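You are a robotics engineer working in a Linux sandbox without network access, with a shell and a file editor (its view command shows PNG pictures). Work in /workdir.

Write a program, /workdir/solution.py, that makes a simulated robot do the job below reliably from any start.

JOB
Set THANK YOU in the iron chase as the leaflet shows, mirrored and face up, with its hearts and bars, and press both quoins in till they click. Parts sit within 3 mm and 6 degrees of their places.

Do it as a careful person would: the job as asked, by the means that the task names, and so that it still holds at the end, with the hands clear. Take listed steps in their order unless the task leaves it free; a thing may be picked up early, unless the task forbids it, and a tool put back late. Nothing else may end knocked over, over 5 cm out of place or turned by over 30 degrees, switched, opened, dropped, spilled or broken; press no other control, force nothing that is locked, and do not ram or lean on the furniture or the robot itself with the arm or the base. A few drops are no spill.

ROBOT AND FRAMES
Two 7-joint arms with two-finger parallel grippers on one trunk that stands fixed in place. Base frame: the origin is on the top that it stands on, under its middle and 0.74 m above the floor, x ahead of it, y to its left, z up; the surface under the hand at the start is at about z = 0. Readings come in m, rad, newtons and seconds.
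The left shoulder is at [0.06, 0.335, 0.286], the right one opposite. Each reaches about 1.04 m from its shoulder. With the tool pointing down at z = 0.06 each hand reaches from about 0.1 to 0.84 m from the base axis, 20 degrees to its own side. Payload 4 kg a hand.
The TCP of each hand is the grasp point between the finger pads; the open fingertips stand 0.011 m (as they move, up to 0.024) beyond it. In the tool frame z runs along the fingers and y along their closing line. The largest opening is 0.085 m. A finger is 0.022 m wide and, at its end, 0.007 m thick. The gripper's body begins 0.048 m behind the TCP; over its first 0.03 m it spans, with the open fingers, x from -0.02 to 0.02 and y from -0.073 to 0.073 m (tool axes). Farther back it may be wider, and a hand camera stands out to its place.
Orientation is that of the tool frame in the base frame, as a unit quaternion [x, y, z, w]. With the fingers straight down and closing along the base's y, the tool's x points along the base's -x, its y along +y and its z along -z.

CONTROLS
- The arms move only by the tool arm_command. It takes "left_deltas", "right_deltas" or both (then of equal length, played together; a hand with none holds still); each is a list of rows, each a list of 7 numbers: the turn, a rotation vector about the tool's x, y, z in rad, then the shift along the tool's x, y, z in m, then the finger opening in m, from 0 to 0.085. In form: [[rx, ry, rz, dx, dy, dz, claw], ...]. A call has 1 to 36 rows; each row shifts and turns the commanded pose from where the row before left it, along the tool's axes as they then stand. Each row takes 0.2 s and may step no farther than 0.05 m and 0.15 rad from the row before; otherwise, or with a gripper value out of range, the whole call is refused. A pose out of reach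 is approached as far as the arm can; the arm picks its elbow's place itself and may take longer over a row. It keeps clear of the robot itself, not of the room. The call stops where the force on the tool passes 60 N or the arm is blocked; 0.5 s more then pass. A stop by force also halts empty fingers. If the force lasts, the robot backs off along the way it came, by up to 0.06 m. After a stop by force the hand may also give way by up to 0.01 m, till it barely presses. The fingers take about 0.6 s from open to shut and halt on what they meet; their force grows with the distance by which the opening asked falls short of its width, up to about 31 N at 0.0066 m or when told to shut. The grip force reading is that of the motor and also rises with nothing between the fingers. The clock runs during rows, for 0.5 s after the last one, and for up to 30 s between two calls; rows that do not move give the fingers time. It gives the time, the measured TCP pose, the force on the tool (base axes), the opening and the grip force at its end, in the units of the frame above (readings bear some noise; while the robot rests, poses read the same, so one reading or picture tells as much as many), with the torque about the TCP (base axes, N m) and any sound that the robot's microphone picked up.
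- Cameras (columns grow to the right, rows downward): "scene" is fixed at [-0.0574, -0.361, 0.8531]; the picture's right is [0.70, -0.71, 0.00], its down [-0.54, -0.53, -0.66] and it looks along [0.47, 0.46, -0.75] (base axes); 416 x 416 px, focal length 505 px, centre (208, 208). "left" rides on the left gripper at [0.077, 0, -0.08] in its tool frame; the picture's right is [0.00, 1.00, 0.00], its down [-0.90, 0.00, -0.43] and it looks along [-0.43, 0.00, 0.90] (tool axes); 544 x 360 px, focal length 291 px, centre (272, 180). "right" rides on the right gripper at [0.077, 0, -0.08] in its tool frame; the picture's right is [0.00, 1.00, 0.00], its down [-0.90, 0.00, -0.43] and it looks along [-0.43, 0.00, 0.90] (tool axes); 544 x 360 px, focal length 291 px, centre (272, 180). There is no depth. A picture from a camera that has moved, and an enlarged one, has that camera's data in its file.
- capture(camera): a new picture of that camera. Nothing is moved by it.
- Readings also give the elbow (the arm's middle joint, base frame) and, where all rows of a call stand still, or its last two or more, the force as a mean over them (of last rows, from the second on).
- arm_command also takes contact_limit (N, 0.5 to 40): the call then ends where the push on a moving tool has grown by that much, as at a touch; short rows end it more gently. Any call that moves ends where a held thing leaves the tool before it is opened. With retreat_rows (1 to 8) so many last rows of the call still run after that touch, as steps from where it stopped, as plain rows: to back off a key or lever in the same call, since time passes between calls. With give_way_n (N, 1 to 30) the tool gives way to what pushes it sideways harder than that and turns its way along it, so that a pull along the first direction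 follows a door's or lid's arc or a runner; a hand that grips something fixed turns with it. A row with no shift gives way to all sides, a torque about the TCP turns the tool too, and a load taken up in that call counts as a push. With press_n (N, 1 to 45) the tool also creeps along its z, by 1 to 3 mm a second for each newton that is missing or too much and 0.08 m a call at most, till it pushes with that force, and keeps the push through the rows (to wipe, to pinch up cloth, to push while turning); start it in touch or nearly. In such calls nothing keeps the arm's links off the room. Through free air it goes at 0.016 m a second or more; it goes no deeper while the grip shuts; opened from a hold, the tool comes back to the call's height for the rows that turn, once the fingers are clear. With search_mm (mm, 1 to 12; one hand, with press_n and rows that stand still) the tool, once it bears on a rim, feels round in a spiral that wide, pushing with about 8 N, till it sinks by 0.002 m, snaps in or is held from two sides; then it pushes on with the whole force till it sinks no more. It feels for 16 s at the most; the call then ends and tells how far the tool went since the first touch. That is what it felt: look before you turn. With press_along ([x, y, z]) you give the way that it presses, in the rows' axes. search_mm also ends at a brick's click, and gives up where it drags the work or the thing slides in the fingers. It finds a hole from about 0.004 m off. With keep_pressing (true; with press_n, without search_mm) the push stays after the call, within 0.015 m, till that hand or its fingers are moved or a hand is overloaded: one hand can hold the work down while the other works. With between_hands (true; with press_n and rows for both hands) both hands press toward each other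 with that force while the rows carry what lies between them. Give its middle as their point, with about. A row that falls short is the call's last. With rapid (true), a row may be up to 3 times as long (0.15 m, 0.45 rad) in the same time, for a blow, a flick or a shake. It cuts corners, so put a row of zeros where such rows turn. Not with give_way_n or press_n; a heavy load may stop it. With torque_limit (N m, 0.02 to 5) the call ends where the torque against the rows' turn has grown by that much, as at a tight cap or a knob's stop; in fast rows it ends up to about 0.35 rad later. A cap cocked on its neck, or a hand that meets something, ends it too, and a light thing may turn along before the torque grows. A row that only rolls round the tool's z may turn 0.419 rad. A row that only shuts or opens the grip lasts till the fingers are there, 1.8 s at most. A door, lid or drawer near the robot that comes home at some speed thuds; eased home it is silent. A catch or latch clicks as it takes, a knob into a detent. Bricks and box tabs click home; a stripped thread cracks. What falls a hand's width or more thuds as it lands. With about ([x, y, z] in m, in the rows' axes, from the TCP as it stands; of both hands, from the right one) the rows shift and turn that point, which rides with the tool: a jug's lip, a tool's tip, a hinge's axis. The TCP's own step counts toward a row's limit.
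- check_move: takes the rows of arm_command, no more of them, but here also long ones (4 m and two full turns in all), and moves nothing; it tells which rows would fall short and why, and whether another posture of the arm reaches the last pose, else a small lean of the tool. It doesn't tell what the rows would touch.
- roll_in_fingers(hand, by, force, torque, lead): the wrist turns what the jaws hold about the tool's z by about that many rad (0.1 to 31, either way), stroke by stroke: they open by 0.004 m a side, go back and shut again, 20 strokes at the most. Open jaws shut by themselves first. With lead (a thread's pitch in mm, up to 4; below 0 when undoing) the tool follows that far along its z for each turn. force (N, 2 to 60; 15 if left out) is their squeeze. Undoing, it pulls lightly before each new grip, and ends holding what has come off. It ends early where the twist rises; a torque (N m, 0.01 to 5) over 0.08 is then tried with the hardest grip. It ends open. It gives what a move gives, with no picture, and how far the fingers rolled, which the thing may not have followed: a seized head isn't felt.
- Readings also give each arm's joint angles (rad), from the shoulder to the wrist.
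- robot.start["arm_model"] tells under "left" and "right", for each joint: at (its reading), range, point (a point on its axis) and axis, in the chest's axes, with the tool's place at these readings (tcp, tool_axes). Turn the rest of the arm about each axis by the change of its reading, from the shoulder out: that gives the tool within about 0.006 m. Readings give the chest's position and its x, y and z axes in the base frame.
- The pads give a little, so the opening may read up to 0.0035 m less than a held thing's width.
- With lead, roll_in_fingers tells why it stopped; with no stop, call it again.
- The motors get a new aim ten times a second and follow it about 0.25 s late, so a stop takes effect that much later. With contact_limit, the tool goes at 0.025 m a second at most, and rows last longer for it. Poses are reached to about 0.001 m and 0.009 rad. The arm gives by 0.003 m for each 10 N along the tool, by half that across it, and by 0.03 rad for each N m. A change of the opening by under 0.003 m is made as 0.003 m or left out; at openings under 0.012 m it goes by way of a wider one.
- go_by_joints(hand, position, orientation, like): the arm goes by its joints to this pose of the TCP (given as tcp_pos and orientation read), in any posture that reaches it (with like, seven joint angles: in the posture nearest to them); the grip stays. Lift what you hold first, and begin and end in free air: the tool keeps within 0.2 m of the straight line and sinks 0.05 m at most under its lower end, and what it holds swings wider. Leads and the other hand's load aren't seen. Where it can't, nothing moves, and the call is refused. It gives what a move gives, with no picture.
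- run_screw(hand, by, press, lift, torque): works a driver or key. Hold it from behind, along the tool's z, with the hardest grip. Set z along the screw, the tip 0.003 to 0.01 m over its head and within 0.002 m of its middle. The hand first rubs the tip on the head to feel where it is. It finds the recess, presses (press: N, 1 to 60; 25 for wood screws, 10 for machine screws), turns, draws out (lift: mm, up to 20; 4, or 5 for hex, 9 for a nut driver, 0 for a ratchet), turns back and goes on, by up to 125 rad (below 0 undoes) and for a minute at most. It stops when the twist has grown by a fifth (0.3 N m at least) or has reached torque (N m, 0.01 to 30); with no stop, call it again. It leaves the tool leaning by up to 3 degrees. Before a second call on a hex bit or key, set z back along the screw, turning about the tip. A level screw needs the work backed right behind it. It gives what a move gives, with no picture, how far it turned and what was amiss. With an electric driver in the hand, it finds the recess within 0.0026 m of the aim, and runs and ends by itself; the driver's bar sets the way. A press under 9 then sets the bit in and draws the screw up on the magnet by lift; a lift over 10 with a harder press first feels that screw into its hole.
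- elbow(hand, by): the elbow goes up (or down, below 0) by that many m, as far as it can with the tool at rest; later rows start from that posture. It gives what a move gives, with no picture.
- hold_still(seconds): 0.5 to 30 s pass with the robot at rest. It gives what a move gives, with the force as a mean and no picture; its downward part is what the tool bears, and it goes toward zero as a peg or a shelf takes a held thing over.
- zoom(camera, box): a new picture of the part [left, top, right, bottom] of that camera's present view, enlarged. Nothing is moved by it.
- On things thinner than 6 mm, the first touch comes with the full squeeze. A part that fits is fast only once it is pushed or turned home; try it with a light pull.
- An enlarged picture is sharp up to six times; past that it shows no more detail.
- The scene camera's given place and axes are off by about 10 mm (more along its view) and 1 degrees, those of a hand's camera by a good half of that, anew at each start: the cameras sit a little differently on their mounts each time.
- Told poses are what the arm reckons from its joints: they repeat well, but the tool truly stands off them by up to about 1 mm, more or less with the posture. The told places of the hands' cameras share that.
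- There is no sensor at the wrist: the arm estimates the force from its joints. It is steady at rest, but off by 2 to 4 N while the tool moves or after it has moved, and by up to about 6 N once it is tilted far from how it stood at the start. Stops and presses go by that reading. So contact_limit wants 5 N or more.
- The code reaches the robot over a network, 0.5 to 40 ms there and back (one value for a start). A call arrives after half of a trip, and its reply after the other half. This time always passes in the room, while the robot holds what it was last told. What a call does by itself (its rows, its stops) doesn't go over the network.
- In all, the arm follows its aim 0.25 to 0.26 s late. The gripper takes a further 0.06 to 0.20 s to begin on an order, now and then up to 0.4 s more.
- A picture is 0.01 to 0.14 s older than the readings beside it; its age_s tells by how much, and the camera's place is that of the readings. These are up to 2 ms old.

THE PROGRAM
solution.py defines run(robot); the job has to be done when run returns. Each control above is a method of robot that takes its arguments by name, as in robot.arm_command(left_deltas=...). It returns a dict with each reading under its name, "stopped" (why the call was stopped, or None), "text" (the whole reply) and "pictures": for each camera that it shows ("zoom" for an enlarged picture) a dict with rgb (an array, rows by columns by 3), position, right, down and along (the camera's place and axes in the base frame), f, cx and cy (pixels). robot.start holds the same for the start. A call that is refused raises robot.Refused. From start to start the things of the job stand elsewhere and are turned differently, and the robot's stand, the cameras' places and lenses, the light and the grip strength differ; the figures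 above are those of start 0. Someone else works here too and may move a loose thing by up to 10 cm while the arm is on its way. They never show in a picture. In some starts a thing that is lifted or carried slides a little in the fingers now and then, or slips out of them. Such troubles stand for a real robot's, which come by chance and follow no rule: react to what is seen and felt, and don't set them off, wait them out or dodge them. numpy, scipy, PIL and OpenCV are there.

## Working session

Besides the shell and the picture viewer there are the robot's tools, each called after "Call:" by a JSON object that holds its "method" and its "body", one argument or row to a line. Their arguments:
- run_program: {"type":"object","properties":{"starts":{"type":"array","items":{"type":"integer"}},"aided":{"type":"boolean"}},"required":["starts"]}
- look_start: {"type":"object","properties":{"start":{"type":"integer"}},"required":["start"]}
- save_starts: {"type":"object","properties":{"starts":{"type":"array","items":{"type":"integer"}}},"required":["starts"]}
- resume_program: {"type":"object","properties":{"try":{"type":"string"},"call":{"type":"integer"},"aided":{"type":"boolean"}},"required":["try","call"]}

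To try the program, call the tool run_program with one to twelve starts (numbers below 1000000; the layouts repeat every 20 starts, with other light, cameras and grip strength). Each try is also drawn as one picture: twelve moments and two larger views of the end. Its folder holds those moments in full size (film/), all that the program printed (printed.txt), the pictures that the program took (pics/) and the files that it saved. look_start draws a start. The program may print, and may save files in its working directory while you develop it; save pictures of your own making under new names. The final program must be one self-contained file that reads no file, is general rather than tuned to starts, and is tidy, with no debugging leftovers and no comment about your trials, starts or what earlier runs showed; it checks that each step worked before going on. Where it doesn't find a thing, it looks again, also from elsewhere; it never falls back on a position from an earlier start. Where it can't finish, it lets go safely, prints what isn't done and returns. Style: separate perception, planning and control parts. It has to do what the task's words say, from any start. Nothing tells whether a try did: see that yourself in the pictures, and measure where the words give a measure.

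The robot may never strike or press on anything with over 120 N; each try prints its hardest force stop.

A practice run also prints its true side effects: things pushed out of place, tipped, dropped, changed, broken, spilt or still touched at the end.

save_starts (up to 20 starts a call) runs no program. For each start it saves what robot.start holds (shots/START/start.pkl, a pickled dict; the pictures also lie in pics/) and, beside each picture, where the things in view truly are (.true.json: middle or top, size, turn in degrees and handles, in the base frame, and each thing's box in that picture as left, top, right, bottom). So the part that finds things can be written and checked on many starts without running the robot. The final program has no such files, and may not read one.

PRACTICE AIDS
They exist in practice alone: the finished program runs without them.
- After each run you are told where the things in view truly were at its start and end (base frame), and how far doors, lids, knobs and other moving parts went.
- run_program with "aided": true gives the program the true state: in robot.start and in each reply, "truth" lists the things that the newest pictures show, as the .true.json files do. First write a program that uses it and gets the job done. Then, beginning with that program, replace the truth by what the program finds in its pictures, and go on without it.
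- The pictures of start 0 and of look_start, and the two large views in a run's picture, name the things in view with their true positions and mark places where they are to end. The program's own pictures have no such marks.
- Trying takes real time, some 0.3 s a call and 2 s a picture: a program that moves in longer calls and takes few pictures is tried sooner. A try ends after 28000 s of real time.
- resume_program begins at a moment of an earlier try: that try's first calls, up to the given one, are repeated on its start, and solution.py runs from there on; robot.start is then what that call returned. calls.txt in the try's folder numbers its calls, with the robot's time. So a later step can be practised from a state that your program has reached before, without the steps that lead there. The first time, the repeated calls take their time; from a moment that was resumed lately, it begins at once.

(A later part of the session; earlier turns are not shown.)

```bash
cd /workdir && cat src/d_find.py
```

```text
# ================================================================ perception: the parts

SURE = 0.62                                     # a part counts as seen from here on
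PATCH = 37                                      # side of a block's template, in mm
BEVEL = 0.25 * MM                               # by which worn edges make a part look smaller
BLOCK_YAWS = np.radians(np.arange(0, 360, 7.5))


def looks_like(material, colours):
    """How well each colour suits the material, from 0 to 1."""
    mean = colours.mean(-1) + 15
    yellow, red = colours @ YELLOW / mean, colours @ RED / mean
    margin = {"type": np.minimum(yellow - 0.14, yellow - 0.7 * red),
              "wood": np.minimum(red - 0.1, red - 0.9 * yellow),
              "brass": np.minimum(yellow - 0.1, yellow - 1.5 * red),
              "steel": np.minimum(0.16 - np.maximum(np.abs(yellow), np.abs(red)), (mean - 40) / 200)}[material]
    return np.clip(margin / 0.08, 0, 1)


@lru_cache
def block_templates():
    """For each block and yaw: the bare wood on its top, with zero mean and unit length, and the pixels that count."""
    labels, templates, masks = list(product(BLOCKS.values(), BLOCK_YAWS)), [], []

    def painted(outlines, yaw):
        canvas = np.zeros((4 * PATCH, 4 * PATCH), np.float32)
        corners = [np.round((o @ spin(yaw)[:2, :2].T / MM * 4 + 2 * PATCH - 0.5) * 8).astype(np.int32) for o in outlines]
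        return cv2.resize(cv2.fillPoly(canvas, corners, 1.0, shift=3), (PATCH, PATCH), interpolation=cv2.INTER_AREA)

    for kind, yaw in labels:
        wood = cv2.GaussianBlur(painted([rectangle(*kind.size[:2]), *kind.face], yaw), (0, 0), 0.9).ravel()
        mask = painted([rectangle(*kind.size[:2] + 4 * MM)], yaw).ravel() > 0.5
        templates.append(unit((wood - wood[mask].mean()) * mask))
        masks.append(mask)
    return labels, np.array(templates, np.float32), np.array(masks, np.float32)


def read_block(yellow, row, column, play=7):
    """The block that best explains a plan (1 mm cells) near that cell: its match, kind, yaw and offset (m)."""
    labels, templates, masks = block_templates()
    reach = PATCH // 2 + play
    patch = cv2.getRectSubPix(yellow, (2 * reach + 1,) * 2, (float(column), float(row)))
    windows = np.lib.stride_tricks.sliding_window_view(patch, (PATCH, PATCH)).reshape(-1, PATCH ** 2)
    spread = windows ** 2 @ masks.T - (windows @ masks.T) ** 2 / masks.sum(1)
    matches = windows @ templates.T / np.sqrt(np.maximum(spread, 1.0))
    window, label = np.unravel_index(matches.argmax(), matches.shape)
    return (matches.max(), *labels[label], (np.array(divmod(window, 2 * play + 1))[::-1] - play) * MM)


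def plan_of(view, height, cell, screens):
    """A square plan of what the view shows at that height: its frame, its colours and where it is valid."""
    middle = view.ground(view.size * [0.5, 0.4], height)
    half = min(1.25 * view.size[0] / 2 * view.pixel_size(middle), 0.4)
    frame = level(*middle)
    colours, valid = view.plan(frame, (half, half), cell)
    for screen in screens:
        steps = np.linspace(-half, half, 100)
        grid = np.dstack([*np.meshgrid(steps, steps), np.zeros((100, 100))])
        valid &= cv2.resize(screen.hides(view.pose.p, frame.out(grid)).astype(np.uint8), valid.shape) == 0
    return frame, colours, valid


def sight_blocks(view, screens, floor=TRAY_FLOOR / 2):
    """Guesses at upright blocks in one view, each with its score."""
    height = floor + BLOCKS["K"].size[2] + RELIEF / 2
    frame, colours, valid = plan_of(view, height, MM, screens)
    yellow = np.ascontiguousarray(colours @ YELLOW)
    wood = looks_like("type", colours) * valid
    spread = np.minimum(*(ndimage.minimum_filter1d(box_means(wood, (24 * MM, 9 * MM)[::order], MM), 13, axis)
                          for order, axis in ((1, 0), (-1, 1))))
    for row, column in peaks(cv2.GaussianBlur(spread, (0, 0), 4), 0.12, 15)[:40]:
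        match, kind, yaw, offset = read_block(yellow, row, column)
        if match > 0.6:
            top = frame.out(np.r_[(np.array([column, row]) - len(valid) // 2) * MM + offset, 0])
            yield match, Part(kind, level(*top[:2], height - (kind.size[2] + RELIEF) / 2, yaw))


def sight_boxes(view, kinds, screens, floor=TRAY_FLOOR / 2, cell=1.5 * MM):
    """Guesses at plain boxes of these kinds in one view, each with its score."""
    height = floor + np.mean([kind.size[2] for kind in kinds])
    frame, colours, valid = plan_of(view, height, cell, screens)
    logs, middle = np.log(colours + 15), len(valid) // 2
    suits = {m: (looks_like(m, colours) * valid).astype(np.float32) for m in {kind.material for kind in kinds}}
    best = {kind: np.zeros((2, *valid.shape), np.float32) for kind in kinds}
    for degrees in range(0, 90, 5):
        def turned(image, by=degrees):
            return cv2.warpAffine(image, cv2.getRotationMatrix2D((middle, middle), by, 1), valid.shape)
        flat, seen = turned(logs), turned(valid.astype(np.float32)) > 0.99
        slopes = [np.sqrt(cv2.transform(cv2.Sobel(cv2.blur(flat, size), -1, *way, scale=1 / 8) ** 2, np.ones((1, 3)) / 3))
                  for way, size in (((1, 0), (1, 3)), ((0, 1), (3, 1)))]
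        edges = [np.clip((slopes[k] - slopes[1 - k]) / 0.05, 0, 1) * seen for k in (0, 1)]
        for kind, order in product(kinds, (1, -1)):
            size = kind.size[:2][::order]
            score = box_means(turned(suits[kind.material]), size * 0.7, cell)
            score *= 1 - box_means(np.maximum(*edges), np.maximum(size - 9 * MM, 0), cell)
            for axis in (0, 1):
                sides = box_means(edges[axis], size * (1 - AXES[axis, :2]) * 0.85, cell)
                offset = size * AXES[axis, :2] / 2
                score *= np.sqrt(np.abs(at_offset(sides, offset, cell) * at_offset(sides, -offset, cell)))
            score = turned(score, -degrees)
            better = score > best[kind][0]
            best[kind][0][better], best[kind][1][better] = score[better], degrees + 45 * (1 - order)
    for kind, (scores, degrees) in best.items():
        for row, column in peaks(scores, 0.12, 13)[:4]:
            top = frame.out(np.r_[(np.array([column, row]) - middle) * cell, 0])
            pose = level(*top[:2], height - kind.size[2] / 2, np.radians(degrees[row, column]))
            yield scores[row, column], Part(kind, pose)


class Letter(Prism):
    """A block's raised letter, as far as it stands out against the bare wood round it."""
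    CELL, MARGIN = 0.1 * MM, 0.5 * MM

    def __init__(self, kind):
        super().__init__(kind.face, kind.size[2] / 2 + RELIEF, YELLOW, dark_down_to=kind.size[2] / 2)
        self.half = kind.size / 2
        corners = [np.round((outline + self.half[:2]) / self.CELL).astype(np.int32) for outline in kind.face]
        self.ink = cv2.fillPoly(np.zeros(np.round(kind.size[1::-1] / self.CELL).astype(int), np.uint8), corners, 1)

    def hides(self, eye, points):
        hidden = np.zeros(len(points), bool)
        for height in np.linspace(self.half[2], self.top, 5):
            share = (height - points[:, 2:]) / (eye[2] - points[:, 2:])
            cells = (points + share * (eye - points) + self.half)[:, 1::-1] / self.CELL
            hidden |= (ndimage.map_coordinates(self.ink, cells.T, order=0) > 0) & (share[:, 0] > -1e-6)
        return hidden

    def seen_from(self, eye):
        points, seen = super().seen_from(eye)
        behind = eye + (points - eye) * (self.half[2] - eye[2]) / (points[:, 2:] - eye[2]) + self.MARGIN * self.outward
        on_wood = np.all(np.abs(behind[:, :2]) < self.half[:2], axis=1)
        return points, seen & on_wood & ~self.hides(eye, behind)


class Body(Edges):
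    """The edges of a part's body. With a tone, only those of its silhouette count; without, all that the eye sees."""

    def __init__(self, kind, tone, letter=None):
        hull = ConvexHull(kind.corners * (1 - BEVEL / kind.size))
        normals = hull.equations[:, :3]
        edges = [(*hull.points[np.delete(face, k)], normals[[i, j]]) for i, face in enumerate(hull.simplices)
                 for k, j in enumerate(hull.neighbors[i]) if i < j and normals[i] @ normals[j] < 0.99]
        super().__init__([(a, b, unit(pair.sum(0))) for a, b, pair in edges], tone)
        self.faces, self.letter = np.array([edges[side][2] for side in self.sides]), letter

    def seen_from(self, eye):
        facing = np.sum(np.einsum("ij,ikj->ik", eye - self.points, self.faces) > 0, axis=1)
        seen = facing > 0 if self.tone is None else facing == 1
        if self.letter:
            seen &= ~self.letter.hides(eye, self.points - Letter.MARGIN * self.outward * [1, 1, 0])
        return self.points, seen


@lru_cache
def body_of(kind):
    return Body(kind, {"type": -YELLOW, "wood": -RED}.get(kind.material), Letter(kind) if kind.face else None)


@lru_cache
def prisms_of(kind):
    """The edges by which an upright part is known: wood by its outline and its letter, metal by its shining top."""
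    body = body_of(kind)
    if body.tone is None:
        return [Prism([rectangle(*kind.size[:2])], kind.size[2] / 2, -BRIGHT)]
    return [body, body.letter] if kind.face else [body]


def top_colours(view, part, across=(-0.3, 0.3)):
    """Colours along lines on the part's top that run its long way, at these shares of its width."""
    order = 1 if part.kind.size[0] > part.kind.size[1] else -1
    points = [[(*(run, off)[::order], 0.5) for run in np.linspace(-0.28, 0.28, 9)] for off in across]
    return view.colours_at(view.project(part.pose.out(np.array(points) * part.kind.size)))


def shows_slot(view, part):
    shades = top_colours(view, part, np.arange(-8, 9) / 40).mean((1, 2))
    return shades[5:-5].min() < 0.85 * shades[[0, -1]].min()


def fills(view, part):
    """How well a bar's colour fills it from end to end, and stops there."""
    along, half = part.pose.R[:, 0], part.kind.size[0] / 2
    toward = unit(np.cross(np.cross(along, view.pose.p - part.pose.p), along))
    across = np.cross(along, toward)
    runs = np.array([-half + 5 * MM, -half / 3, half / 3, half - 5 * MM, -half - 5 * MM, half + 5 * MM])
    offsets = np.array([[5 * toward + side * across for side in (-3, 0, 3)]] * 4 + [np.outer((-7, 0, 7), toward)] * 2)
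    pixels = view.project(part.pose.p + runs[:, None, None] * along + offsets * MM)
    suits = looks_like(part.kind.material, view.colours_at(pixels, 1.0))
    return np.r_[suits[:4].mean(1), 1 - suits[4:].min(1)][view.shows(pixels).all(1)].min(initial=1.0)


def proof(part, traces):
    """How surely the traces of one view show this part at its pose, from 0 to 1."""
    view, outline = traces[0].view, support(traces[:1], part.pose)
    if part.kind.face:
        return min(support(traces[1:], part.pose), 0.3 + outline)
    if part.kind.material == "wood":
        return (outline + fills(view, part)) / 2
    sides = sorted(support(traces, part.pose, side) for side in set(traces[0].prism.sides[traces[0].seen])) or [0.5]
    edges = np.mean(sides) * shows_slot(view, part) if part.kind.slotted else np.mean(sides[:2]) + 0.05
    return min(edges, looks_like(part.kind.material, top_colours(view, part)).mean() + 0.3)


def fit_part(part, views, reaches, ways=SHIFT_AND_YAW, screens=()):
    """The part moved in those ways till it fits the views, and with the sureness that they give it."""
    prisms = prisms_of(part.kind)
    pose, traces = fit_edges(views, prisms, part.pose, reaches, ways, screens)
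    proofs = [proof(part.at(pose), traces[k:k + len(prisms)]) for k in range(0, len(traces), len(prisms))]
    return Part(part.kind, pose, float(np.mean(proofs)))


def fit_body(part, views, reaches, ways=ALL_WAYS, screens=()):
    """The same for a part that may lie any way up."""
    pose, traces = fit_edges(views, [body_of(part.kind)], part.pose, reaches, ways, screens)
    sunk = max(-part.at(pose).foot - 1.5 * MM, 0)
    return Part(part.kind, pose, support(traces, pose) + 0.15 - sunk / 0.025)


def surest(parts):
    return max(parts, key=lambda part: part.sure)


def overlap(a, b):
    return min(a.box.distance(b.pose.p), b.box.distance(a.pose.p)) < 2 * MM


def guess_parts(view, screens):
    """Guesses at the upright parts in a wide view, the likeliest first."""
    guesses = (*sight_blocks(view, screens), *sight_boxes(view, FURNITURE, screens))
    return [part for _, part in sorted(guesses, key=lambda guess: -guess[0]) if view.share_of(part.box.corners) > 0.7]


def slid_to(part, view, foot):
    """The part moved along the line of sight to its top, till it rests at that height."""
    ray = part.pose.p + UP * (part.pose.p[2] - part.foot) - view.pose.p
    return part.at(part.pose.shifted(ray * (foot - part.foot) / ray[2]))


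def examine(guess, view):
    """What a close view shows where the guess lies. A block's letter is read anew."""
    options = [guess]
    if guess.kind.face:
        frame = level(*guess.pose.out(UP * (guess.kind.size[2] + RELIEF) / 2))
        _, kind, yaw, offset = read_block(view.plan(frame, (0.03, 0.03), MM)[0] @ YELLOW, 30, 30)
        options += [Part(kind, level(*guess.pose.p + np.r_[offset, 0], yaw + flip)) for flip in (0, np.pi)]
    rough = surest(fit_part(option, [view], (4, 2.5, 1.5)) for option in options)
    if rough.sure < SURE:
        along = guess.pose.R[:, np.argmax(guess.kind.size)]
        rough = surest(fit_part(guess.at(guess.pose.shifted(along * s * MM)), [view], (4, 2.5, 1.5)) for s in (-7, 0, 7))
    part = fit_part(rough, [view], (2.5, 1.5, 0.8), WITH_HEIGHT)
    return slid_to(part, view, guess.foot) if abs(part.foot - guess.foot) < 0.04 * view.pose.p[2] else rough


def locate(guess, views, floors):
    """The same from two close views, which give the height too."""
    if not guess.upright:
        return surest(fit_body(guess.at(guess.pose.shifted(UP * rise * MM)), views, (3, 1.5, 0.8), WITH_HEIGHT)
                      for rise in (0, -4, 4))
    starts = [examine(slid_to(guess, views[-1], foot), views[-1]) for foot in {*floors, max(guess.foot, *floors)}]
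    fits = [fit_part(start, views, (3, 1.5, 0.8), ways) for start in starts for ways in (SHIFT_AND_YAW, WITH_HEIGHT)]
    part = max(fits, key=lambda fit: fit.sure - 0.015 * fit.pose.apart(guess.pose) / MM)
    floor = min(floors, key=lambda height: abs(height - part.foot))
    part = slid_to(part, views[-1], floor) if abs(floor - part.foot) < 2.5 * MM else part
    last = fit_part(part, views[-1:], (1.5, 0.8))
    return replace(last, sure=max(last.sure, part.sure))


def guess_fallen(kind, view, screens):
    """Guesses at a part of this kind that lies on any face, on the table or on other parts; the likeliest first."""
    guesses = []
    for floor in (TRAY_FLOOR / 2, FLOOR + BLOCKS["K"].size[2]):
        for axes in (np.roll(AXES, k, axis=0) for k in range(3)):
            sighted = sight_boxes(view, [replace(kind, size=axes @ kind.size)], screens, floor)
            guesses += [(score, Part(kind, guess.pose.turned(axes))) for score, guess in sighted if score > 0.2]
        if kind.face:
            guesses += [(score, guess) for score, guess in sight_blocks(view, screens, floor) if guess.kind is kind]
    return [slid_to(guess, view, 0.0) for _, guess in sorted(guesses, key=lambda guess: -guess[0])]


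def marked(part, views):
    """How well the views that look onto the part's top show its letter or slot there; 0.3 where nothing tells."""
    views = [view for view in views if unit(part.pose.into(view.pose.p))[2] > 0.3]
    if views and part.kind.face:
        pose, traces = fit_edges(views, [body_of(part.kind).letter], part.pose, (1.2, 0.8), ALL_WAYS[:3])
        return support(traces, pose)
    return np.mean([shows_slot(view, part) for view in views]) if views and part.kind.slotted else 0.3


def see_fallen(guess, eye, views, screens):
    """How the part lies that was guessed at from the eye's place, by views from all round it."""
    kind, pose = guess.kind, guess.pose
    tilts = [AXES] + [turn(axis * angle) for axis in pose.R.T if abs(axis[2]) < 0.5 for angle in (-0.45, 0.45)]
    alike = {frozenset(map(tuple, kind.corners @ way.T)): way for way in CUBE_TURNS
             if np.abs(np.abs(way) @ kind.size - kind.size).max() < 5 * MM}
    starts = [guess.at(Pose(pose.p + unit(eye - pose.p) * rise * MM, tilt @ pose.R @ way))
              for rise, tilt, way in product(range(2, 35, 8), tilts, alike.values())]
    rough = sorted((fit_body(start, views, (6, 4, 2.5)) for start in starts), key=lambda part: -part.sure)
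    body = surest(fit_body(part, views, (2.5, 1.5, 1), screens=screens) for part in rough[:8])
    for _ in range(2):
        options = [fit_body(body.at(body.pose.turned(way)), views, (4, 2.5, 1.5, 1), screens=screens) for way in CUBE_TURNS]
        body = max(options, key=lambda part: part.sure + marked(part, views) + 0.01 * part.pose.R[2, 2])
    return body.levelled()


def as_felt(part, width):
    """A long bar looks much the same on its side: how it truly lies, if its width between the fingers tells that."""
    if part.kind is LONG_BAR and abs(np.ptp(part.box.corners[:, 2]) - width) < MM:
        rolled = (part.pose.turned(turn(AXES[0] * quarter * np.pi / 2)) for quarter in (1, -1))
        return part.at(min(rolled, key=lambda pose: pose.tilt)).levelled().resting_at(part.foot)
    return None


def see_held(part, view):
    """The part between the fingers. One view can't tell a slide from a sink, so its word counts half."""
    x, y, _ = view.tool.R.T
    seen = fit_part(part, [view], (3, 1.5, 0.8), np.array([[*x, 0, 0, 0], [*y, 0, 0, 0]]))
    pose = part.pose.shifted((seen.pose.p - part.pose.p) / 2) if seen.sure > SURE else part.pose
    return Part(part.kind, pose.shifted(y * ((view.tool.p - pose.p) @ y)), seen.sure)


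def see_in_chase(parts, view, chase):
    """The parts that are expected there as a view shows them, measured against the chase in that same view."""
    seen, traces = fit_edges([view], [CHASE_FRAME], chase, (2.5, 1.5, 0.8), screens=[part.box for part in parts])
    shift = (seen if support(traces, seen) > 0.6 else chase) @ chase.inverse()
    parts = [part.at(shift @ part.pose) for part in parts]
    offsets = sorted(product((0, 4, 8, 12, 16, 20, -4), (0, -4, -8, -12, 4)), key=np.linalg.norm)
    for k, part in sorted(enumerate(parts), key=lambda item: not item[1].kind.face):
        screens = [other.box.grown((0.5 if part.kind.face else 1.5) * MM) for other in parts[:k] + parts[k + 1:]]
        parts[k] = replace(part, sure=0.0)
        for offset in offsets:
            if parts[k].sure < 0.7:
                guess = part.at(part.pose.shifted(chase.R[:, :2] @ offset * MM))
                if part.kind is LONG_BAR:
                    guess = fit_part(guess, [view], (6, 4), np.r_[chase.R[:, 0], 0, 0, 0][None], screens)
                other = fit_part(guess, [view], (2.5, 1.5, 0.8), screens=screens)
                parts[k] = other if other.sure > parts[k].sure + 0.15 else parts[k]
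    return [part.at(shift.inverse() @ part.pose) for part in parts]


def is_bare(views, box, screens):
    """Whether the nearest view that shows all the ground under the box shows no edge on it."""
    ground = box.pose.at_height(0)
    corners = ground.out(np.c_[rectangle(*box.size[:2]), np.zeros(4)])
    for view in sorted(views, key=lambda view: length(view.pose.p - ground.p)):
        if view.share_of(corners) == 1 and not any(screen.hides(view.pose.p, corners).any() for screen in screens):
            colours, valid = view.plan(ground, box.size[:2] / 2, 2 * MM)
            flat = cv2.blur(np.log(colours + 15), (2, 2))
            return valid.all() and np.hypot(*np.gradient(flat, axis=(0, 1))).max() < 0.05
    return False
```

```bash
cd /workdir && cat src/e_plan.py
```

```text
# ================================================================ planning: the scene, reach and routes

DOWN = np.diag([-1.0, 1.0, -1.0])
UPPER_ARM, FOREARM, LINK = 0.421, 0.314, 0.09
HOVER = 0.05                    # the hand comes down on everything from this far above it
ROW_TURN = 0.135                # rad a row
SLACK = 0.06                    # rad that a chosen pose leaves to every joint
UNKNOWN_ROOM = [(-2, 0.12), (0.25, 0.272), (0.58, 1)]       # till the leaflet is found: from this x on, up to this z


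def column(foot, radius, height):
    """Four boxes that together make an eight-sided column."""
    half = np.array([radius, radius * np.tan(np.pi / 8)])
    return [box_between((*-half, 0), (*half, height), foot.turned(spin(k * np.pi / 4))) for k in range(4)]


class Scene:
    """What is known to stand on the table."""

    def __init__(self, shoulders):
        self.robot = [box_between((-0.022, -0.022, 0), (0.022, 0.022, 0.9), Pose(AXES[0] * 0.008, turn([0, -0.15, 0]))),
                      box_between((-0.1, -0.036, 0), (0.082, 0.036, 0.095)), *column(level(0, 0, 0), 0.06, 0.06),
                      *(box for shoulder in shoulders for box in column(level(*shoulder[:2], 0), 0.052, 0.2))]
        self.chase = self.leaflet = None
        self.parts, self.lost = [], []              # the loose parts; those that have left their places unseen
        self.views, self.failed = [], []            # wide views of the table; picks that went wrong
        self.bumps = []                             # where fingertips met something low, such as a tray's rim
        self.filled = {}                            # the part at each slot
        self.jammed, self.locked = set(), set()     # slots whose parts wouldn't be pushed home; whose quoins clicked

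    @property
    def leaflet_box(self):
        return box_between((*-LEAFLET / 2, -0.09), (*LEAFLET / 2, 0), self.leaflet)

    @property
    def screens(self):
        return [self.leaflet_box, *self.robot] if self.leaflet else []

    def obstacles(self, but=None, floor=0.0):
        """All that the hand must keep off."""
        boxes = [box_between((-2, -2, -1), (2, 2, floor)), *self.robot]
        if not self.leaflet:
            boxes += [box_between((ahead, -2, 0), (2, 2, height)) for ahead, height in UNKNOWN_ROOM]
        else:
            inner, outer = CHASE_INSIDE / 2, CHASE_INSIDE / 2 + WALL
            boxes += [self.leaflet_box.grown(8 * MM), *(box_between(*box, self.chase.at_height(0)) for box in ROOM),
                      box_between((*-CHASE_PLATE / 2, -FLOOR), (*CHASE_PLATE / 2, 0), self.chase)]
            boxes += [box_between((*side * low, 0), (*side * outer, WALL_HEIGHT), self.chase) for side in (-1, 1)
                      for low in (np.array([inner[0], -outer[1]]), np.array([-outer[0], inner[1]]))]
        boxes += [part.box for part in self.parts + list(self.filled.values()) if part is not but]
        return Solid.of(boxes + self.bumps)

    def note_bump(self, tool, opening):
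        for tip in finger_boxes(opening)[::2]:
            corners = tool.out(tip.corners)
            foot = level(*corners.mean(0)[:2], 0, lean_and_yaw(tool)[1])
            if corners[:, 2].min() < TRAY_RIM + 2.5 * MM:
                self.bumps.append(box_between((-PAD / 2, -TIP / 2, 0), (PAD / 2, TIP / 2, TRAY_RIM), foot))

    def over_plate(self, point):
        return np.all(np.abs(self.chase.into(point)[:2]) < CHASE_PLATE / 2)

    def floors_at(self, point):
        """The heights at which a part may rest there."""
        return [FLOOR] if self.over_plate(point) else [0.0, TRAY_FLOOR]

    def home_of(self, slot, part):
        """The slot's pose; of a symmetric part's two, the one that it is nearer to."""
        home = self.chase @ slot.pose
        return home.turned(spin(np.pi)) if part.kind.symmetric and home.R[:, 0] @ part.pose.R[:, 0] < 0 else home

    def misfit(self, slot, part):
        """How the part lies off its slot: the offset in the chase's axes, and the angle."""
        home = self.home_of(slot, part)
        return (part.pose.p - home.p) @ self.chase.R, home.angle_to(part.pose)

    def error(self, slot):
        """How far the slot's part lies off it, as a share of what the job allows.

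        The walls keep packed parts from lying too far left or away; a quoin has play till it is pressed in.
        """
        offset, angle = self.misfit(slot, self.filled[slot])
        play = 1.5 * MM if slot.kind.slotted and slot not in self.locked else 0.0
        off = offset[:2] if slot.kind.slotted else np.maximum(offset[:2] * [1, -1], 0)
        return max((length(off) - play) / TOLERANCE, angle / ANGLE_TOLERANCE)

    def is_near(self, slot, part):
        """Whether the part stands so close to the slot that pushes will bring it home."""
        (x, y, z), angle = self.misfit(slot, part)
        return part.upright and -0.003 < x < 0.022 and -0.016 < y < 0.003 and abs(z) < 0.003 and angle < 0.3

    def best_for(self, slot):
        """The loose part to work on for this slot, if one is known."""
        home = self.chase @ slot.pose
        return max((part for part in self.parts if part.kind is slot.kind), default=None,
                   key=lambda part: min(part.sure, 0.75) - 0.3 * home.apart(part.pose))

    def lose(self, part):
        """Forgets the part's place, so that it is sought anew."""
        self.update(part, None)
        self.lost.append(part)

    def doubt_round(self, pose):
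        """Marks the parts near this place as unsure: what fell or was moved there may have shifted them."""
        self.parts = [replace(part, sure=SURE) if part.pose.apart(pose) < 0.07 else part for part in self.parts]

    def update(self, old, new):
        self.parts = [part for part in self.parts if part is not old] + [new] * (new is not None)
        return new


def tool_axes(yaw, pitch=0.0):
    """Fingers down, turned about the upright and then leant about their closing line."""
    return spin(yaw) @ DOWN @ turn([0, pitch, 0])


def lean_and_yaw(tool):
    axis = np.cross(UP, -tool.R[:, 2])
    lean = unit(axis) * np.arctan2(length(axis), -tool.R[2, 2])
    return lean, Pose(tool.p, turn(-lean) @ tool.R @ DOWN).yaw


@lru_cache
def hand_boxes(opening):
    return finger_boxes(opening) + linkage_boxes(opening) + HAND_BODY


def link_between(a, b):
    along = unit(b - a)
    across = unit(np.cross(UP, along))
    return Box(Pose((a + b) / 2, np.array([along, across, np.cross(along, across)]).T), np.array([length(b - a), LINK, LINK]))


@dataclass(frozen=True, eq=False)
class Limb:
    """An arm with its elbow up, as far as planning needs it."""
    side: str
    shoulder: np.ndarray

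    @property
    def outward(self):
        return np.sign(self.shoulder[1])

    def posture(self, tool):
        """The elbow, the wrist, the joints' angles, and how far (rad) these are from their limits."""
        wrist = tool.out([0, 0, -WRIST])
        reach = wrist - self.shoulder
        span = np.clip(length(reach), 0.2, UPPER_ARM + FOREARM - MM)
        ahead = unit(reach * [1, 1, 0])
        stoop = (np.arccos(unit(reach)[2])
                 - np.arccos((UPPER_ARM ** 2 + span ** 2 - FOREARM ** 2) / (2 * UPPER_ARM * span)))
        elbow = self.shoulder + UPPER_ARM * (np.sin(stoop) * ahead + np.cos(stoop) * UP)
        flex = np.arccos((span ** 2 - UPPER_ARM ** 2 - FOREARM ** 2) / (2 * UPPER_ARM * FOREARM))
        hinge = np.cross(unit(wrist - elbow), tool.R[:, 2])
        bend = np.arccos(np.clip(unit(wrist - elbow) @ tool.R[:, 2], -1, 1))
        twist = np.arctan2(hinge @ tool.R[:, 0], -hinge @ tool.R[:, 1])
        slack = min(stoop - 0.05, flex - 0.45, 2.45 - flex, 2.05 - bend, hinge @ np.cross(UP, ahead) - 0.08,
                    2.8 - abs(twist))
        bearing = np.arctan2(ahead[1], ahead[0])
        return elbow, wrist, [-self.outward * bearing, stoop, 0.0, flex, 0.0, bend, -self.outward * twist], slack

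    def slack(self, tool):
        return self.posture(tool)[3]

    def awkwardness(self, tool):
        _, _, joints, slack = self.posture(tool)
        return 0.1 * abs(joints[6] - 1) + 2 * max(0.25 - slack, 0) + 3 * max(joints[0] - 1, 0)

    def room(self, tool, hand, obstacles):
        """How far the hand (a solid in the tool's axes) and the links stay from the obstacles."""
        elbow, wrist, _, _ = self.posture(tool)
        links = Solid.of([link_between(self.shoulder, elbow), link_between(elbow, wrist)])
        return min(hand.at(tool).gap(obstacles), links.gap(obstacles))

    def room_down_to(self, tool, opening, obstacles):
        """The same on the way straight down to the pose; below zero if that is out of reach."""
        poses = [tool.shifted(UP * rise) for rise in (0, HOVER, 0.01, 0.022)]
        if min(self.slack(pose) for pose in poses[:2]) < SLACK:
            return -1.0
        hand = Solid.of(hand_boxes(opening))
        room = self.room(tool, hand, obstacles)
        return min(room, *(hand.at(pose).gap(obstacles) for pose in poses[1:])) if room > 0 else room

    @property
    def rest_pose(self):
        return Pose(self.shoulder * [1, 1, 0] + [0.37, 0.1 * self.outward, 0.33], tool_axes(self.outward * np.pi / 2))


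def glide(start, goal, stride, via=None, long_way=False):
    """The poses, a row apart, from start to goal. The tool leans and turns evenly on the way."""
    (lean0, yaw0), (lean1, yaw1) = lean_and_yaw(start), lean_and_yaw(goal)
    swing = wrap(yaw1 - yaw0)
    swing -= long_way * np.sign(swing) * 2 * np.pi
    points = np.array([start.p, goal.p] if via is None else [start.p, via, goal.p])
    runs = np.r_[0, np.cumsum(length(np.diff(points, axis=0)) + 1e-9)]
    rows = int(max(runs[-1] / stride, np.hypot(swing, length(lean1 - lean0)) / ROW_TURN)) + 1
    return [Pose(np.array([np.interp(share * runs[-1], runs, column) for column in points.T]),
                 turn(lean0 + share * (lean1 - lean0)) @ spin(yaw0 + share * swing) @ DOWN)
            for share in np.arange(1, rows + 1) / rows]


def plan_route(limb, start, goal, hand, obstacles, stride):
    """The shortest of a few ways that stays in reach and clear of the obstacles; or None."""
    least_slack = min(limb.slack(start) - 0.02, limb.slack(goal) - 0.02, 0.0)
    least_room = min(0.8 * limb.room(start, hand, obstacles) - MM, 0.8 * limb.room(goal, hand, obstacles), 6 * MM)
    height = max(start.p[2], goal.p[2])
    vias = product(np.arange(0.15, 0.6, 0.1), np.arange(-0.55, 0.6, 0.1), (height, height + 0.08))
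    vias = sorted(map(np.array, vias), key=lambda via: length(via - start.p) + length(via - goal.p))
    for via, long_way in product([None] + vias[:60], (False, True)):
        path = glide(start, goal, stride, via, long_way)
        if (all(limb.slack(pose) > least_slack for pose in path)
                and all(limb.room(pose, hand, obstacles) > least_room for pose in path)):
            return path
    return None


def viewpoints(limb, scene, target, distance, yaw, slant, raised):
    """Tool poses whose camera sees the target, so many rad above the picture's middle; those most as wished first."""
    obstacles, hand = scene.obstacles(), Solid.of(hand_boxes(OPEN))
    changes = product(np.radians(np.arange(-150, 181, 30)), (0, -0.15, 0.15, 0.3, 0.45, -0.3), (1, 0.85, 1.2))
    for swing, nod, scale in sorted(changes, key=lambda c: 0.5 * abs(c[0]) + 2 * abs(c[1]) + 2 * abs(c[2] - 1)):
        axes = tool_axes(yaw + swing, LENS_TILT - raised - slant - nod)
        tool = Pose(target - axes @ LENS.out(turn([raised, 0, 0]) @ UP * distance * scale), axes)
        if (limb.slack(tool) > SLACK and limb.room(tool, hand, obstacles) > 0.015
                and not any(screen.hides(tool.out(LENS.p), target) for screen in scene.screens)):
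            yield tool


# ================================================================ planning: grips, transfers and pushes

LEANS = np.radians([0, *range(10, 61, 10), *range(-10, -61, -10)])
LEAST_ROOM = 0.3 * MM
WIDEST = OPEN - 8 * MM          # of what the fingers can take


@dataclass(frozen=True)
class Method:
    """How a kind of part is brought to its slot. Lengths are in mm."""
    across: int                 # the part's axis along which the fingers close
    tips: float                 # the fingertips' height above its foot
    set_off: tuple = (0, 0)     # where it is set down, seen from its slot: the fingers need that room
    along: float = 0            # how far to the right of its middle it is taken
    push_tips: float = 0        # the fingertips' height when they push it home
    pushes: tuple = ()          # the axes along which they do so. A bar would catch if it slid along a row of blocks


def method_for(kind):
    return {LONG_BAR: Method(1, 5, (16, -5), 48, 9.5, (0, 1)), SIDE_BAR: Method(1, 7, (7, -9), 0, 9.5, (1, 0)),
            BRASS_QUOIN: Method(0, 13), STEEL_QUOIN: Method(1, 13)}.get(kind, Method(1, 10, (5, -11), 0, 7.5, (1, 0)))


@dataclass(frozen=True, eq=False)
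class Pick:
    limb: Limb
    tool: Pose
    width: float                # of the part between the fingers
    opening: float              # with which they come down
    cost: float


@dataclass(frozen=True, eq=False)
class Transfer:
    pick: Pick
    target: Pose                # of the part
    cost: float
    final: bool = False         # into the chase, not to a place on the way


def gripping(part, across, sign, lean, tips, along):
    """The tool closed on that axis of the part, its tips' middle at that height and that far to the side."""
    box, axis = part.box, part.pose.R[:, across]
    sideways = unit(np.cross(axis, UP))
    upward = np.cross(sideways, axis)
    axes = np.array([-sign * sideways, sign * axis, -upward]).T @ turn([0, lean, 0])
    middle = box.pose.p + upward * (part.foot + tips - box.pose.p[2]) + along * sideways
    return Pose(middle - axes[:, 2] * tip_reach(box.size[across]), axes)


def shortfall(room, wished):
    return max(1 - room / wished, 0)


def distinct(options, pick_of):
    """The options by rising cost; of those that take the part with the same arm and the same axes, only the first."""
    first = {}
    for option in sorted(options, key=lambda option: option.cost):
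        first.setdefault((pick_of(option).limb, *pick_of(option).tool.R.round(2).flat), option)
    return list(first.values())


def plan_picks(hands, scene, part, grips):
    """The ways to take the part with these grips (cost, axis, tool). Hands: each limb with its tool's pose."""
    obstacles = scene.obstacles(part, np.clip(part.foot, 0, TRAY_FLOOR))
    for (limb, (now, surcharge)), (cost, across, tool) in product(hands.items(), grips):
        width = part.box.size[across]
        for spare in (16 * MM, 9 * MM, 5 * MM):
            opening = round(min(width + spare, OPEN), 4)
            room = limb.room_down_to(tool, opening, obstacles)
            if room > 2 * MM or room == -1:
                break
        if room > LEAST_ROOM:
            failures = sum(pick.limb is limb and tool.apart(pick.tool) < 0.01 and tool.angle_to(pick.tool) < 0.25
                           for pick in scene.failed)
            cost += (surcharge + limb.awkwardness(tool) + shortfall(room, 4 * MM) + shortfall(spare, 16 * MM)
                     + 0.05 * now.angle_to(tool) + 1.5 * failures)
            yield Pick(limb, tool, width, opening, cost)


def upright_grips(part, across, tips, alongs):
    """Grips on a part that stays the way up that it is. On a tray the fingertips keep above its rim."""
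    top = part.box.corners[:, 2].max() - part.foot - (RELIEF if part.kind.face else 0)
    tips = max(tips, top - 0.022, TRAY_RIM + MM - part.foot if part.foot > TRAY_FLOOR / 2 or part.kind.face else 0)
    for sign, lean, rise, (shift, along) in product((1, -1), LEANS, np.arange(0, 7, 2) * MM, alongs):
        height = tips + rise + 0.25 * PAD * abs(np.sin(lean))
        if height - PAD / 2 * abs(np.sin(lean)) < top - 4 * MM and height < top - 2 * MM:
            cost = 3 * abs(lean) + 0.15 * (rise + abs(shift)) / MM
            yield cost, across, gripping(part, across, sign, lean, height, along + shift)


def rolling_grips(part, across):
    """Grips that stop short of the part's middle, so the fingertips clear the ground whichever way up it is set down."""
    half = part.box.pose.p[2] - part.foot
    for sign, lean in product((1, -1), LEANS):
        tool = gripping(part, across, sign, lean, max(half, 2 * half - 0.02), 0.0)
        for short in (4, 6) if half > 8 * MM else (5, 4):
            yield 0.1 * short, across, tool.shifted(-tool.R[:, 2] * short * MM)


def rolls_left(kind, axes):
    """How many quarter turns about a gripped axis a part with these axes is from standing upright."""
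    up = np.argmax(np.abs(axes[2]))
    if up == 2:
        return 0 if axes[2, 2] > 0 else 2
    return 1 if kind.size[1 - up] < WIDEST else 2


def setting_cost(limb, tool, width, obstacles):
    """What it costs to set a part down with the tool there and let go; infinite where that can't be done."""
    room = limb.room_down_to(tool, round(width + 4 * MM, 4), obstacles)
    return limb.awkwardness(tool) + shortfall(room, 1.5 * MM) if room > LEAST_ROOM else np.inf


def direct_transfers(hands, scene, part, slot):
    """The ways to bring the part to its slot with one grip."""
    method, obstacles = method_for(part.kind), scene.obstacles(part)
    target = scene.chase @ slot.pose.shifted(np.r_[method.set_off, 0] * MM)
    for end in (1, -1) if part.kind.symmetric else (1,):
        goal = target.turned(spin(np.pi * (end < 0)))
        alongs = [(shift * MM, end * method.along * MM) for shift in (0, -3, 3)]
        grips = list(upright_grips(part, method.across, method.tips * MM, alongs))
        for pick in plan_picks(hands, scene, part, grips):
            cost = setting_cost(pick.limb, goal @ part.pose.inverse() @ pick.tool, pick.width, obstacles)
            if cost < np.inf:
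                yield Transfer(pick, goal, pick.cost + cost, final=True)


def room_at(spot, size, obstacles):
    """The space that a part of this size and the fingers need at the spot, and how far that is from the obstacles."""
    space = Box(spot.at_height(0.075), np.r_[size[:2] + 0.045, 0.15])
    return space, Solid.of([space]).gap(obstacles, 0.06)


def free_spots(scene, part):
    """Places of bare, even ground with room for a small part and the hand; the handiest first."""
    obstacles, chosen = scene.obstacles(part, -0.05), []
    spots = [level(x, y, 0) for x in np.arange(0.12, 0.56, 0.03) for y in np.arange(-0.42, 0.43, 0.03)]
    rooms = {spot: room_at(spot, BLOCKS["K"].size, obstacles) for spot in spots}
    for spot in sorted(spots, key=lambda spot: spot.apart(scene.chase) + 0.3 * spot.apart(part.pose) - 3 * rooms[spot][1]):
        space, room = rooms[spot]
        if room > 0 and all(spot.apart(other) > 0.05 for other in chosen) and is_bare(scene.views, space, scene.screens):
            chosen.append(spot)
            yield spot


def resting_places(scene, part, way, spots):
    """The poses at those spots in which the part could lie that way up, each with its spot's rank."""
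    obstacles = scene.obstacles(part, -0.05)
    for (rank, spot), eighth in product(enumerate(spots), range(8)):
        spot = spot.turned(spin(scene.chase.yaw + eighth * np.pi / 4))
        space, room = room_at(spot, np.abs(way) @ part.kind.size, obstacles)
        if room > 0 and is_bare(scene.views, space, scene.screens):
            yield rank, part.at(spot.turned(way)).resting_at(0.0)


def plain_grips(part, across):
    """Grips at the part's middle and toward its ends."""
    play = np.ptp(part.box.corners @ np.cross(part.pose.R[:, across], UP)) / 2 - 7 * MM
    alongs = [(share * 3 * MM, share * play) for share in (0, -0.6, 0.6, -1, 1)]
    return upright_grips(part, across, min(method_for(part.kind).tips, 10) * MM, alongs)


def turnings(part):
    """Each axis on which the part can be gripped, a way up that this can give it, and whether that is nearer upright."""
    kind, up = part.kind, part.pose.R[2]
    for across, way in product(np.flatnonzero((kind.size < WIDEST) & (np.abs(up) < 0.6)), CUBE_TURNS):
        rolling = rolls_left(kind, way) < rolls_left(kind, part.pose.R)
        if way[0, across] == 1 and (rolling or way[2] @ up == np.abs(up).max()):
            yield across, way, rolling


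def lean_when(way, part, tool):
    """How far the tool leans when the part that it holds is that way up."""
    return np.arccos(np.clip(-way[2] @ part.pose.R.T @ tool.R[:, 2], -1, 1))


def grips_for(part, across, way, rolling):
    """The grips with which the part can be set down that way up, and the hand stay clear of the ground."""
    rest = part.at(Pose(np.zeros(3), way)).resting_at(0.0).pose @ part.pose.inverse()
    hand = np.vstack([box.corners for box in hand_boxes(round(part.box.size[across], 3))])
    return [(cost + 2 * rolling * lean_when(way, part, tool) ** 4, across, tool)
            for cost, _, tool in (rolling_grips if rolling else plain_grips)(part, across)
            if (rest @ tool).out(hand)[:, 2].min() > LEAST_ROOM]


def next_roll_cost(hands, scene, part):
    """What it costs to take a part that lies so for a turn nearer upright; infinite where that can't be done."""
    grips = [grip for across, way, rolling in turnings(part) if rolling for grip in grips_for(part, across, way, rolling)
             if max(lean_when(up, part, grip[2]) for up in (way, part.pose.R)) < 0.9]
    return min((pick.cost for pick in plan_picks(hands, scene, part, grips)), default=np.inf) if grips else 0.0


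def staging_transfers(hands, scene, part):
    """The ways to bring the part to a free spot, where it can be taken anew; if it fell over, a turn nearer upright."""
    spots, obstacles = list(islice(free_spots(scene, part), 8)), scene.obstacles(part)
    for across, way, rolling in turnings(part):
        picks = distinct(plan_picks(hands, scene, part, grips_for(part, across, way, rolling)), lambda pick: pick)[:8]
        for rank, goal in resting_places(scene, part, way, spots if picks else []):
            in_vain = goal.pose.apart(part.pose) < 0.02 and goal.pose.angle_to(part.pose) < 0.05
            extra = next_roll_cost(hands, scene, goal) + 0.1 * (rank + goal.pose.angle_to(scene.chase))
            for pick in picks if extra < np.inf else []:
                tool = goal.pose @ part.pose.inverse() @ pick.tool
                cost = pick.cost + extra + setting_cost(pick.limb, tool, pick.width, obstacles)
                if cost < np.inf:
                    cost += 10 * (not rolling) + 5 * in_vain + 3 * shortfall(pick.limb.slack(tool), 0.3)
                    yield Transfer(pick, goal.pose, cost)


def plan_transfers(hands, scene, part, slot):
    """The ways to bring the part on toward its slot, the best first. Without a slot it is laid aside."""
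    if slot and part.upright:
        yield from distinct(direct_transfers(hands, scene, part, slot), lambda transfer: transfer.pick)[:10]
    yield from distinct(staging_transfers(hands, scene, part), lambda transfer: transfer.pick)


@dataclass(frozen=True, eq=False)
class Push:
    """A stroke of the shut fingertips, and where it leaves the part."""
    start: Pose
    end: Pose
    moved: Part


def plan_push(limb, now, scene, part, slot, axis):
    """The best stroke that drives the part to the far wall (axis 1) or the left one (axis 0); or None."""
    way, side = scene.chase.R[:, axis] * (2 * axis - 1), scene.chase.R[:, 1 - axis]
    tips, obstacles = method_for(part.kind).push_tips * MM, scene.obstacles(part)
    home, thick = scene.home_of(slot, part), tips + TIP_LENGTH < part.kind.size[2]
    back, home_back = (min(Part(part.kind, pose).box.corners @ way) for pose in (part.pose, home))
    options = []
    for quarter, shift, run_up in product(range(4), (0, -3, 3, -6, 6), (3, 1.5)):
        lead = (FINGER if thick else TIP) if quarter % 2 != axis else PAD / 2
        middle = Pose(part.pose.p + side * shift * MM, tool_axes(scene.chase.yaw + quarter * np.pi / 2))
        middle = middle.at_height(FLOOR + tips + tip_reach(0))
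        start, stop = (middle.shifted(way * (face - lead - middle.p @ way)) for face in (back - run_up * MM, home_back))
        room = limb.room_down_to(start, 0.0, obstacles)
        if room > LEAST_ROOM:
            last_room = Solid.of(finger_boxes(0.0)).at(stop.shifted(-way * 1.5 * MM)).gap(obstacles)
            cost = (2 * shortfall(room, 4 * MM) + shortfall(last_room, 1.2 * MM) + 0.03 * abs(shift) + 0.5 * (run_up < 3)
                    + 0.2 * now.angle_to(start) + limb.awkwardness(start))
            options.append((cost, start, stop.shifted(way * 2 * MM)))
    if not options:
        return None
    moved = Pose(part.pose.p + way * ((home.p - part.pose.p) @ way), home.R)
    return Push(*min(options, key=lambda option: option[0])[1:], part.at(moved))
```

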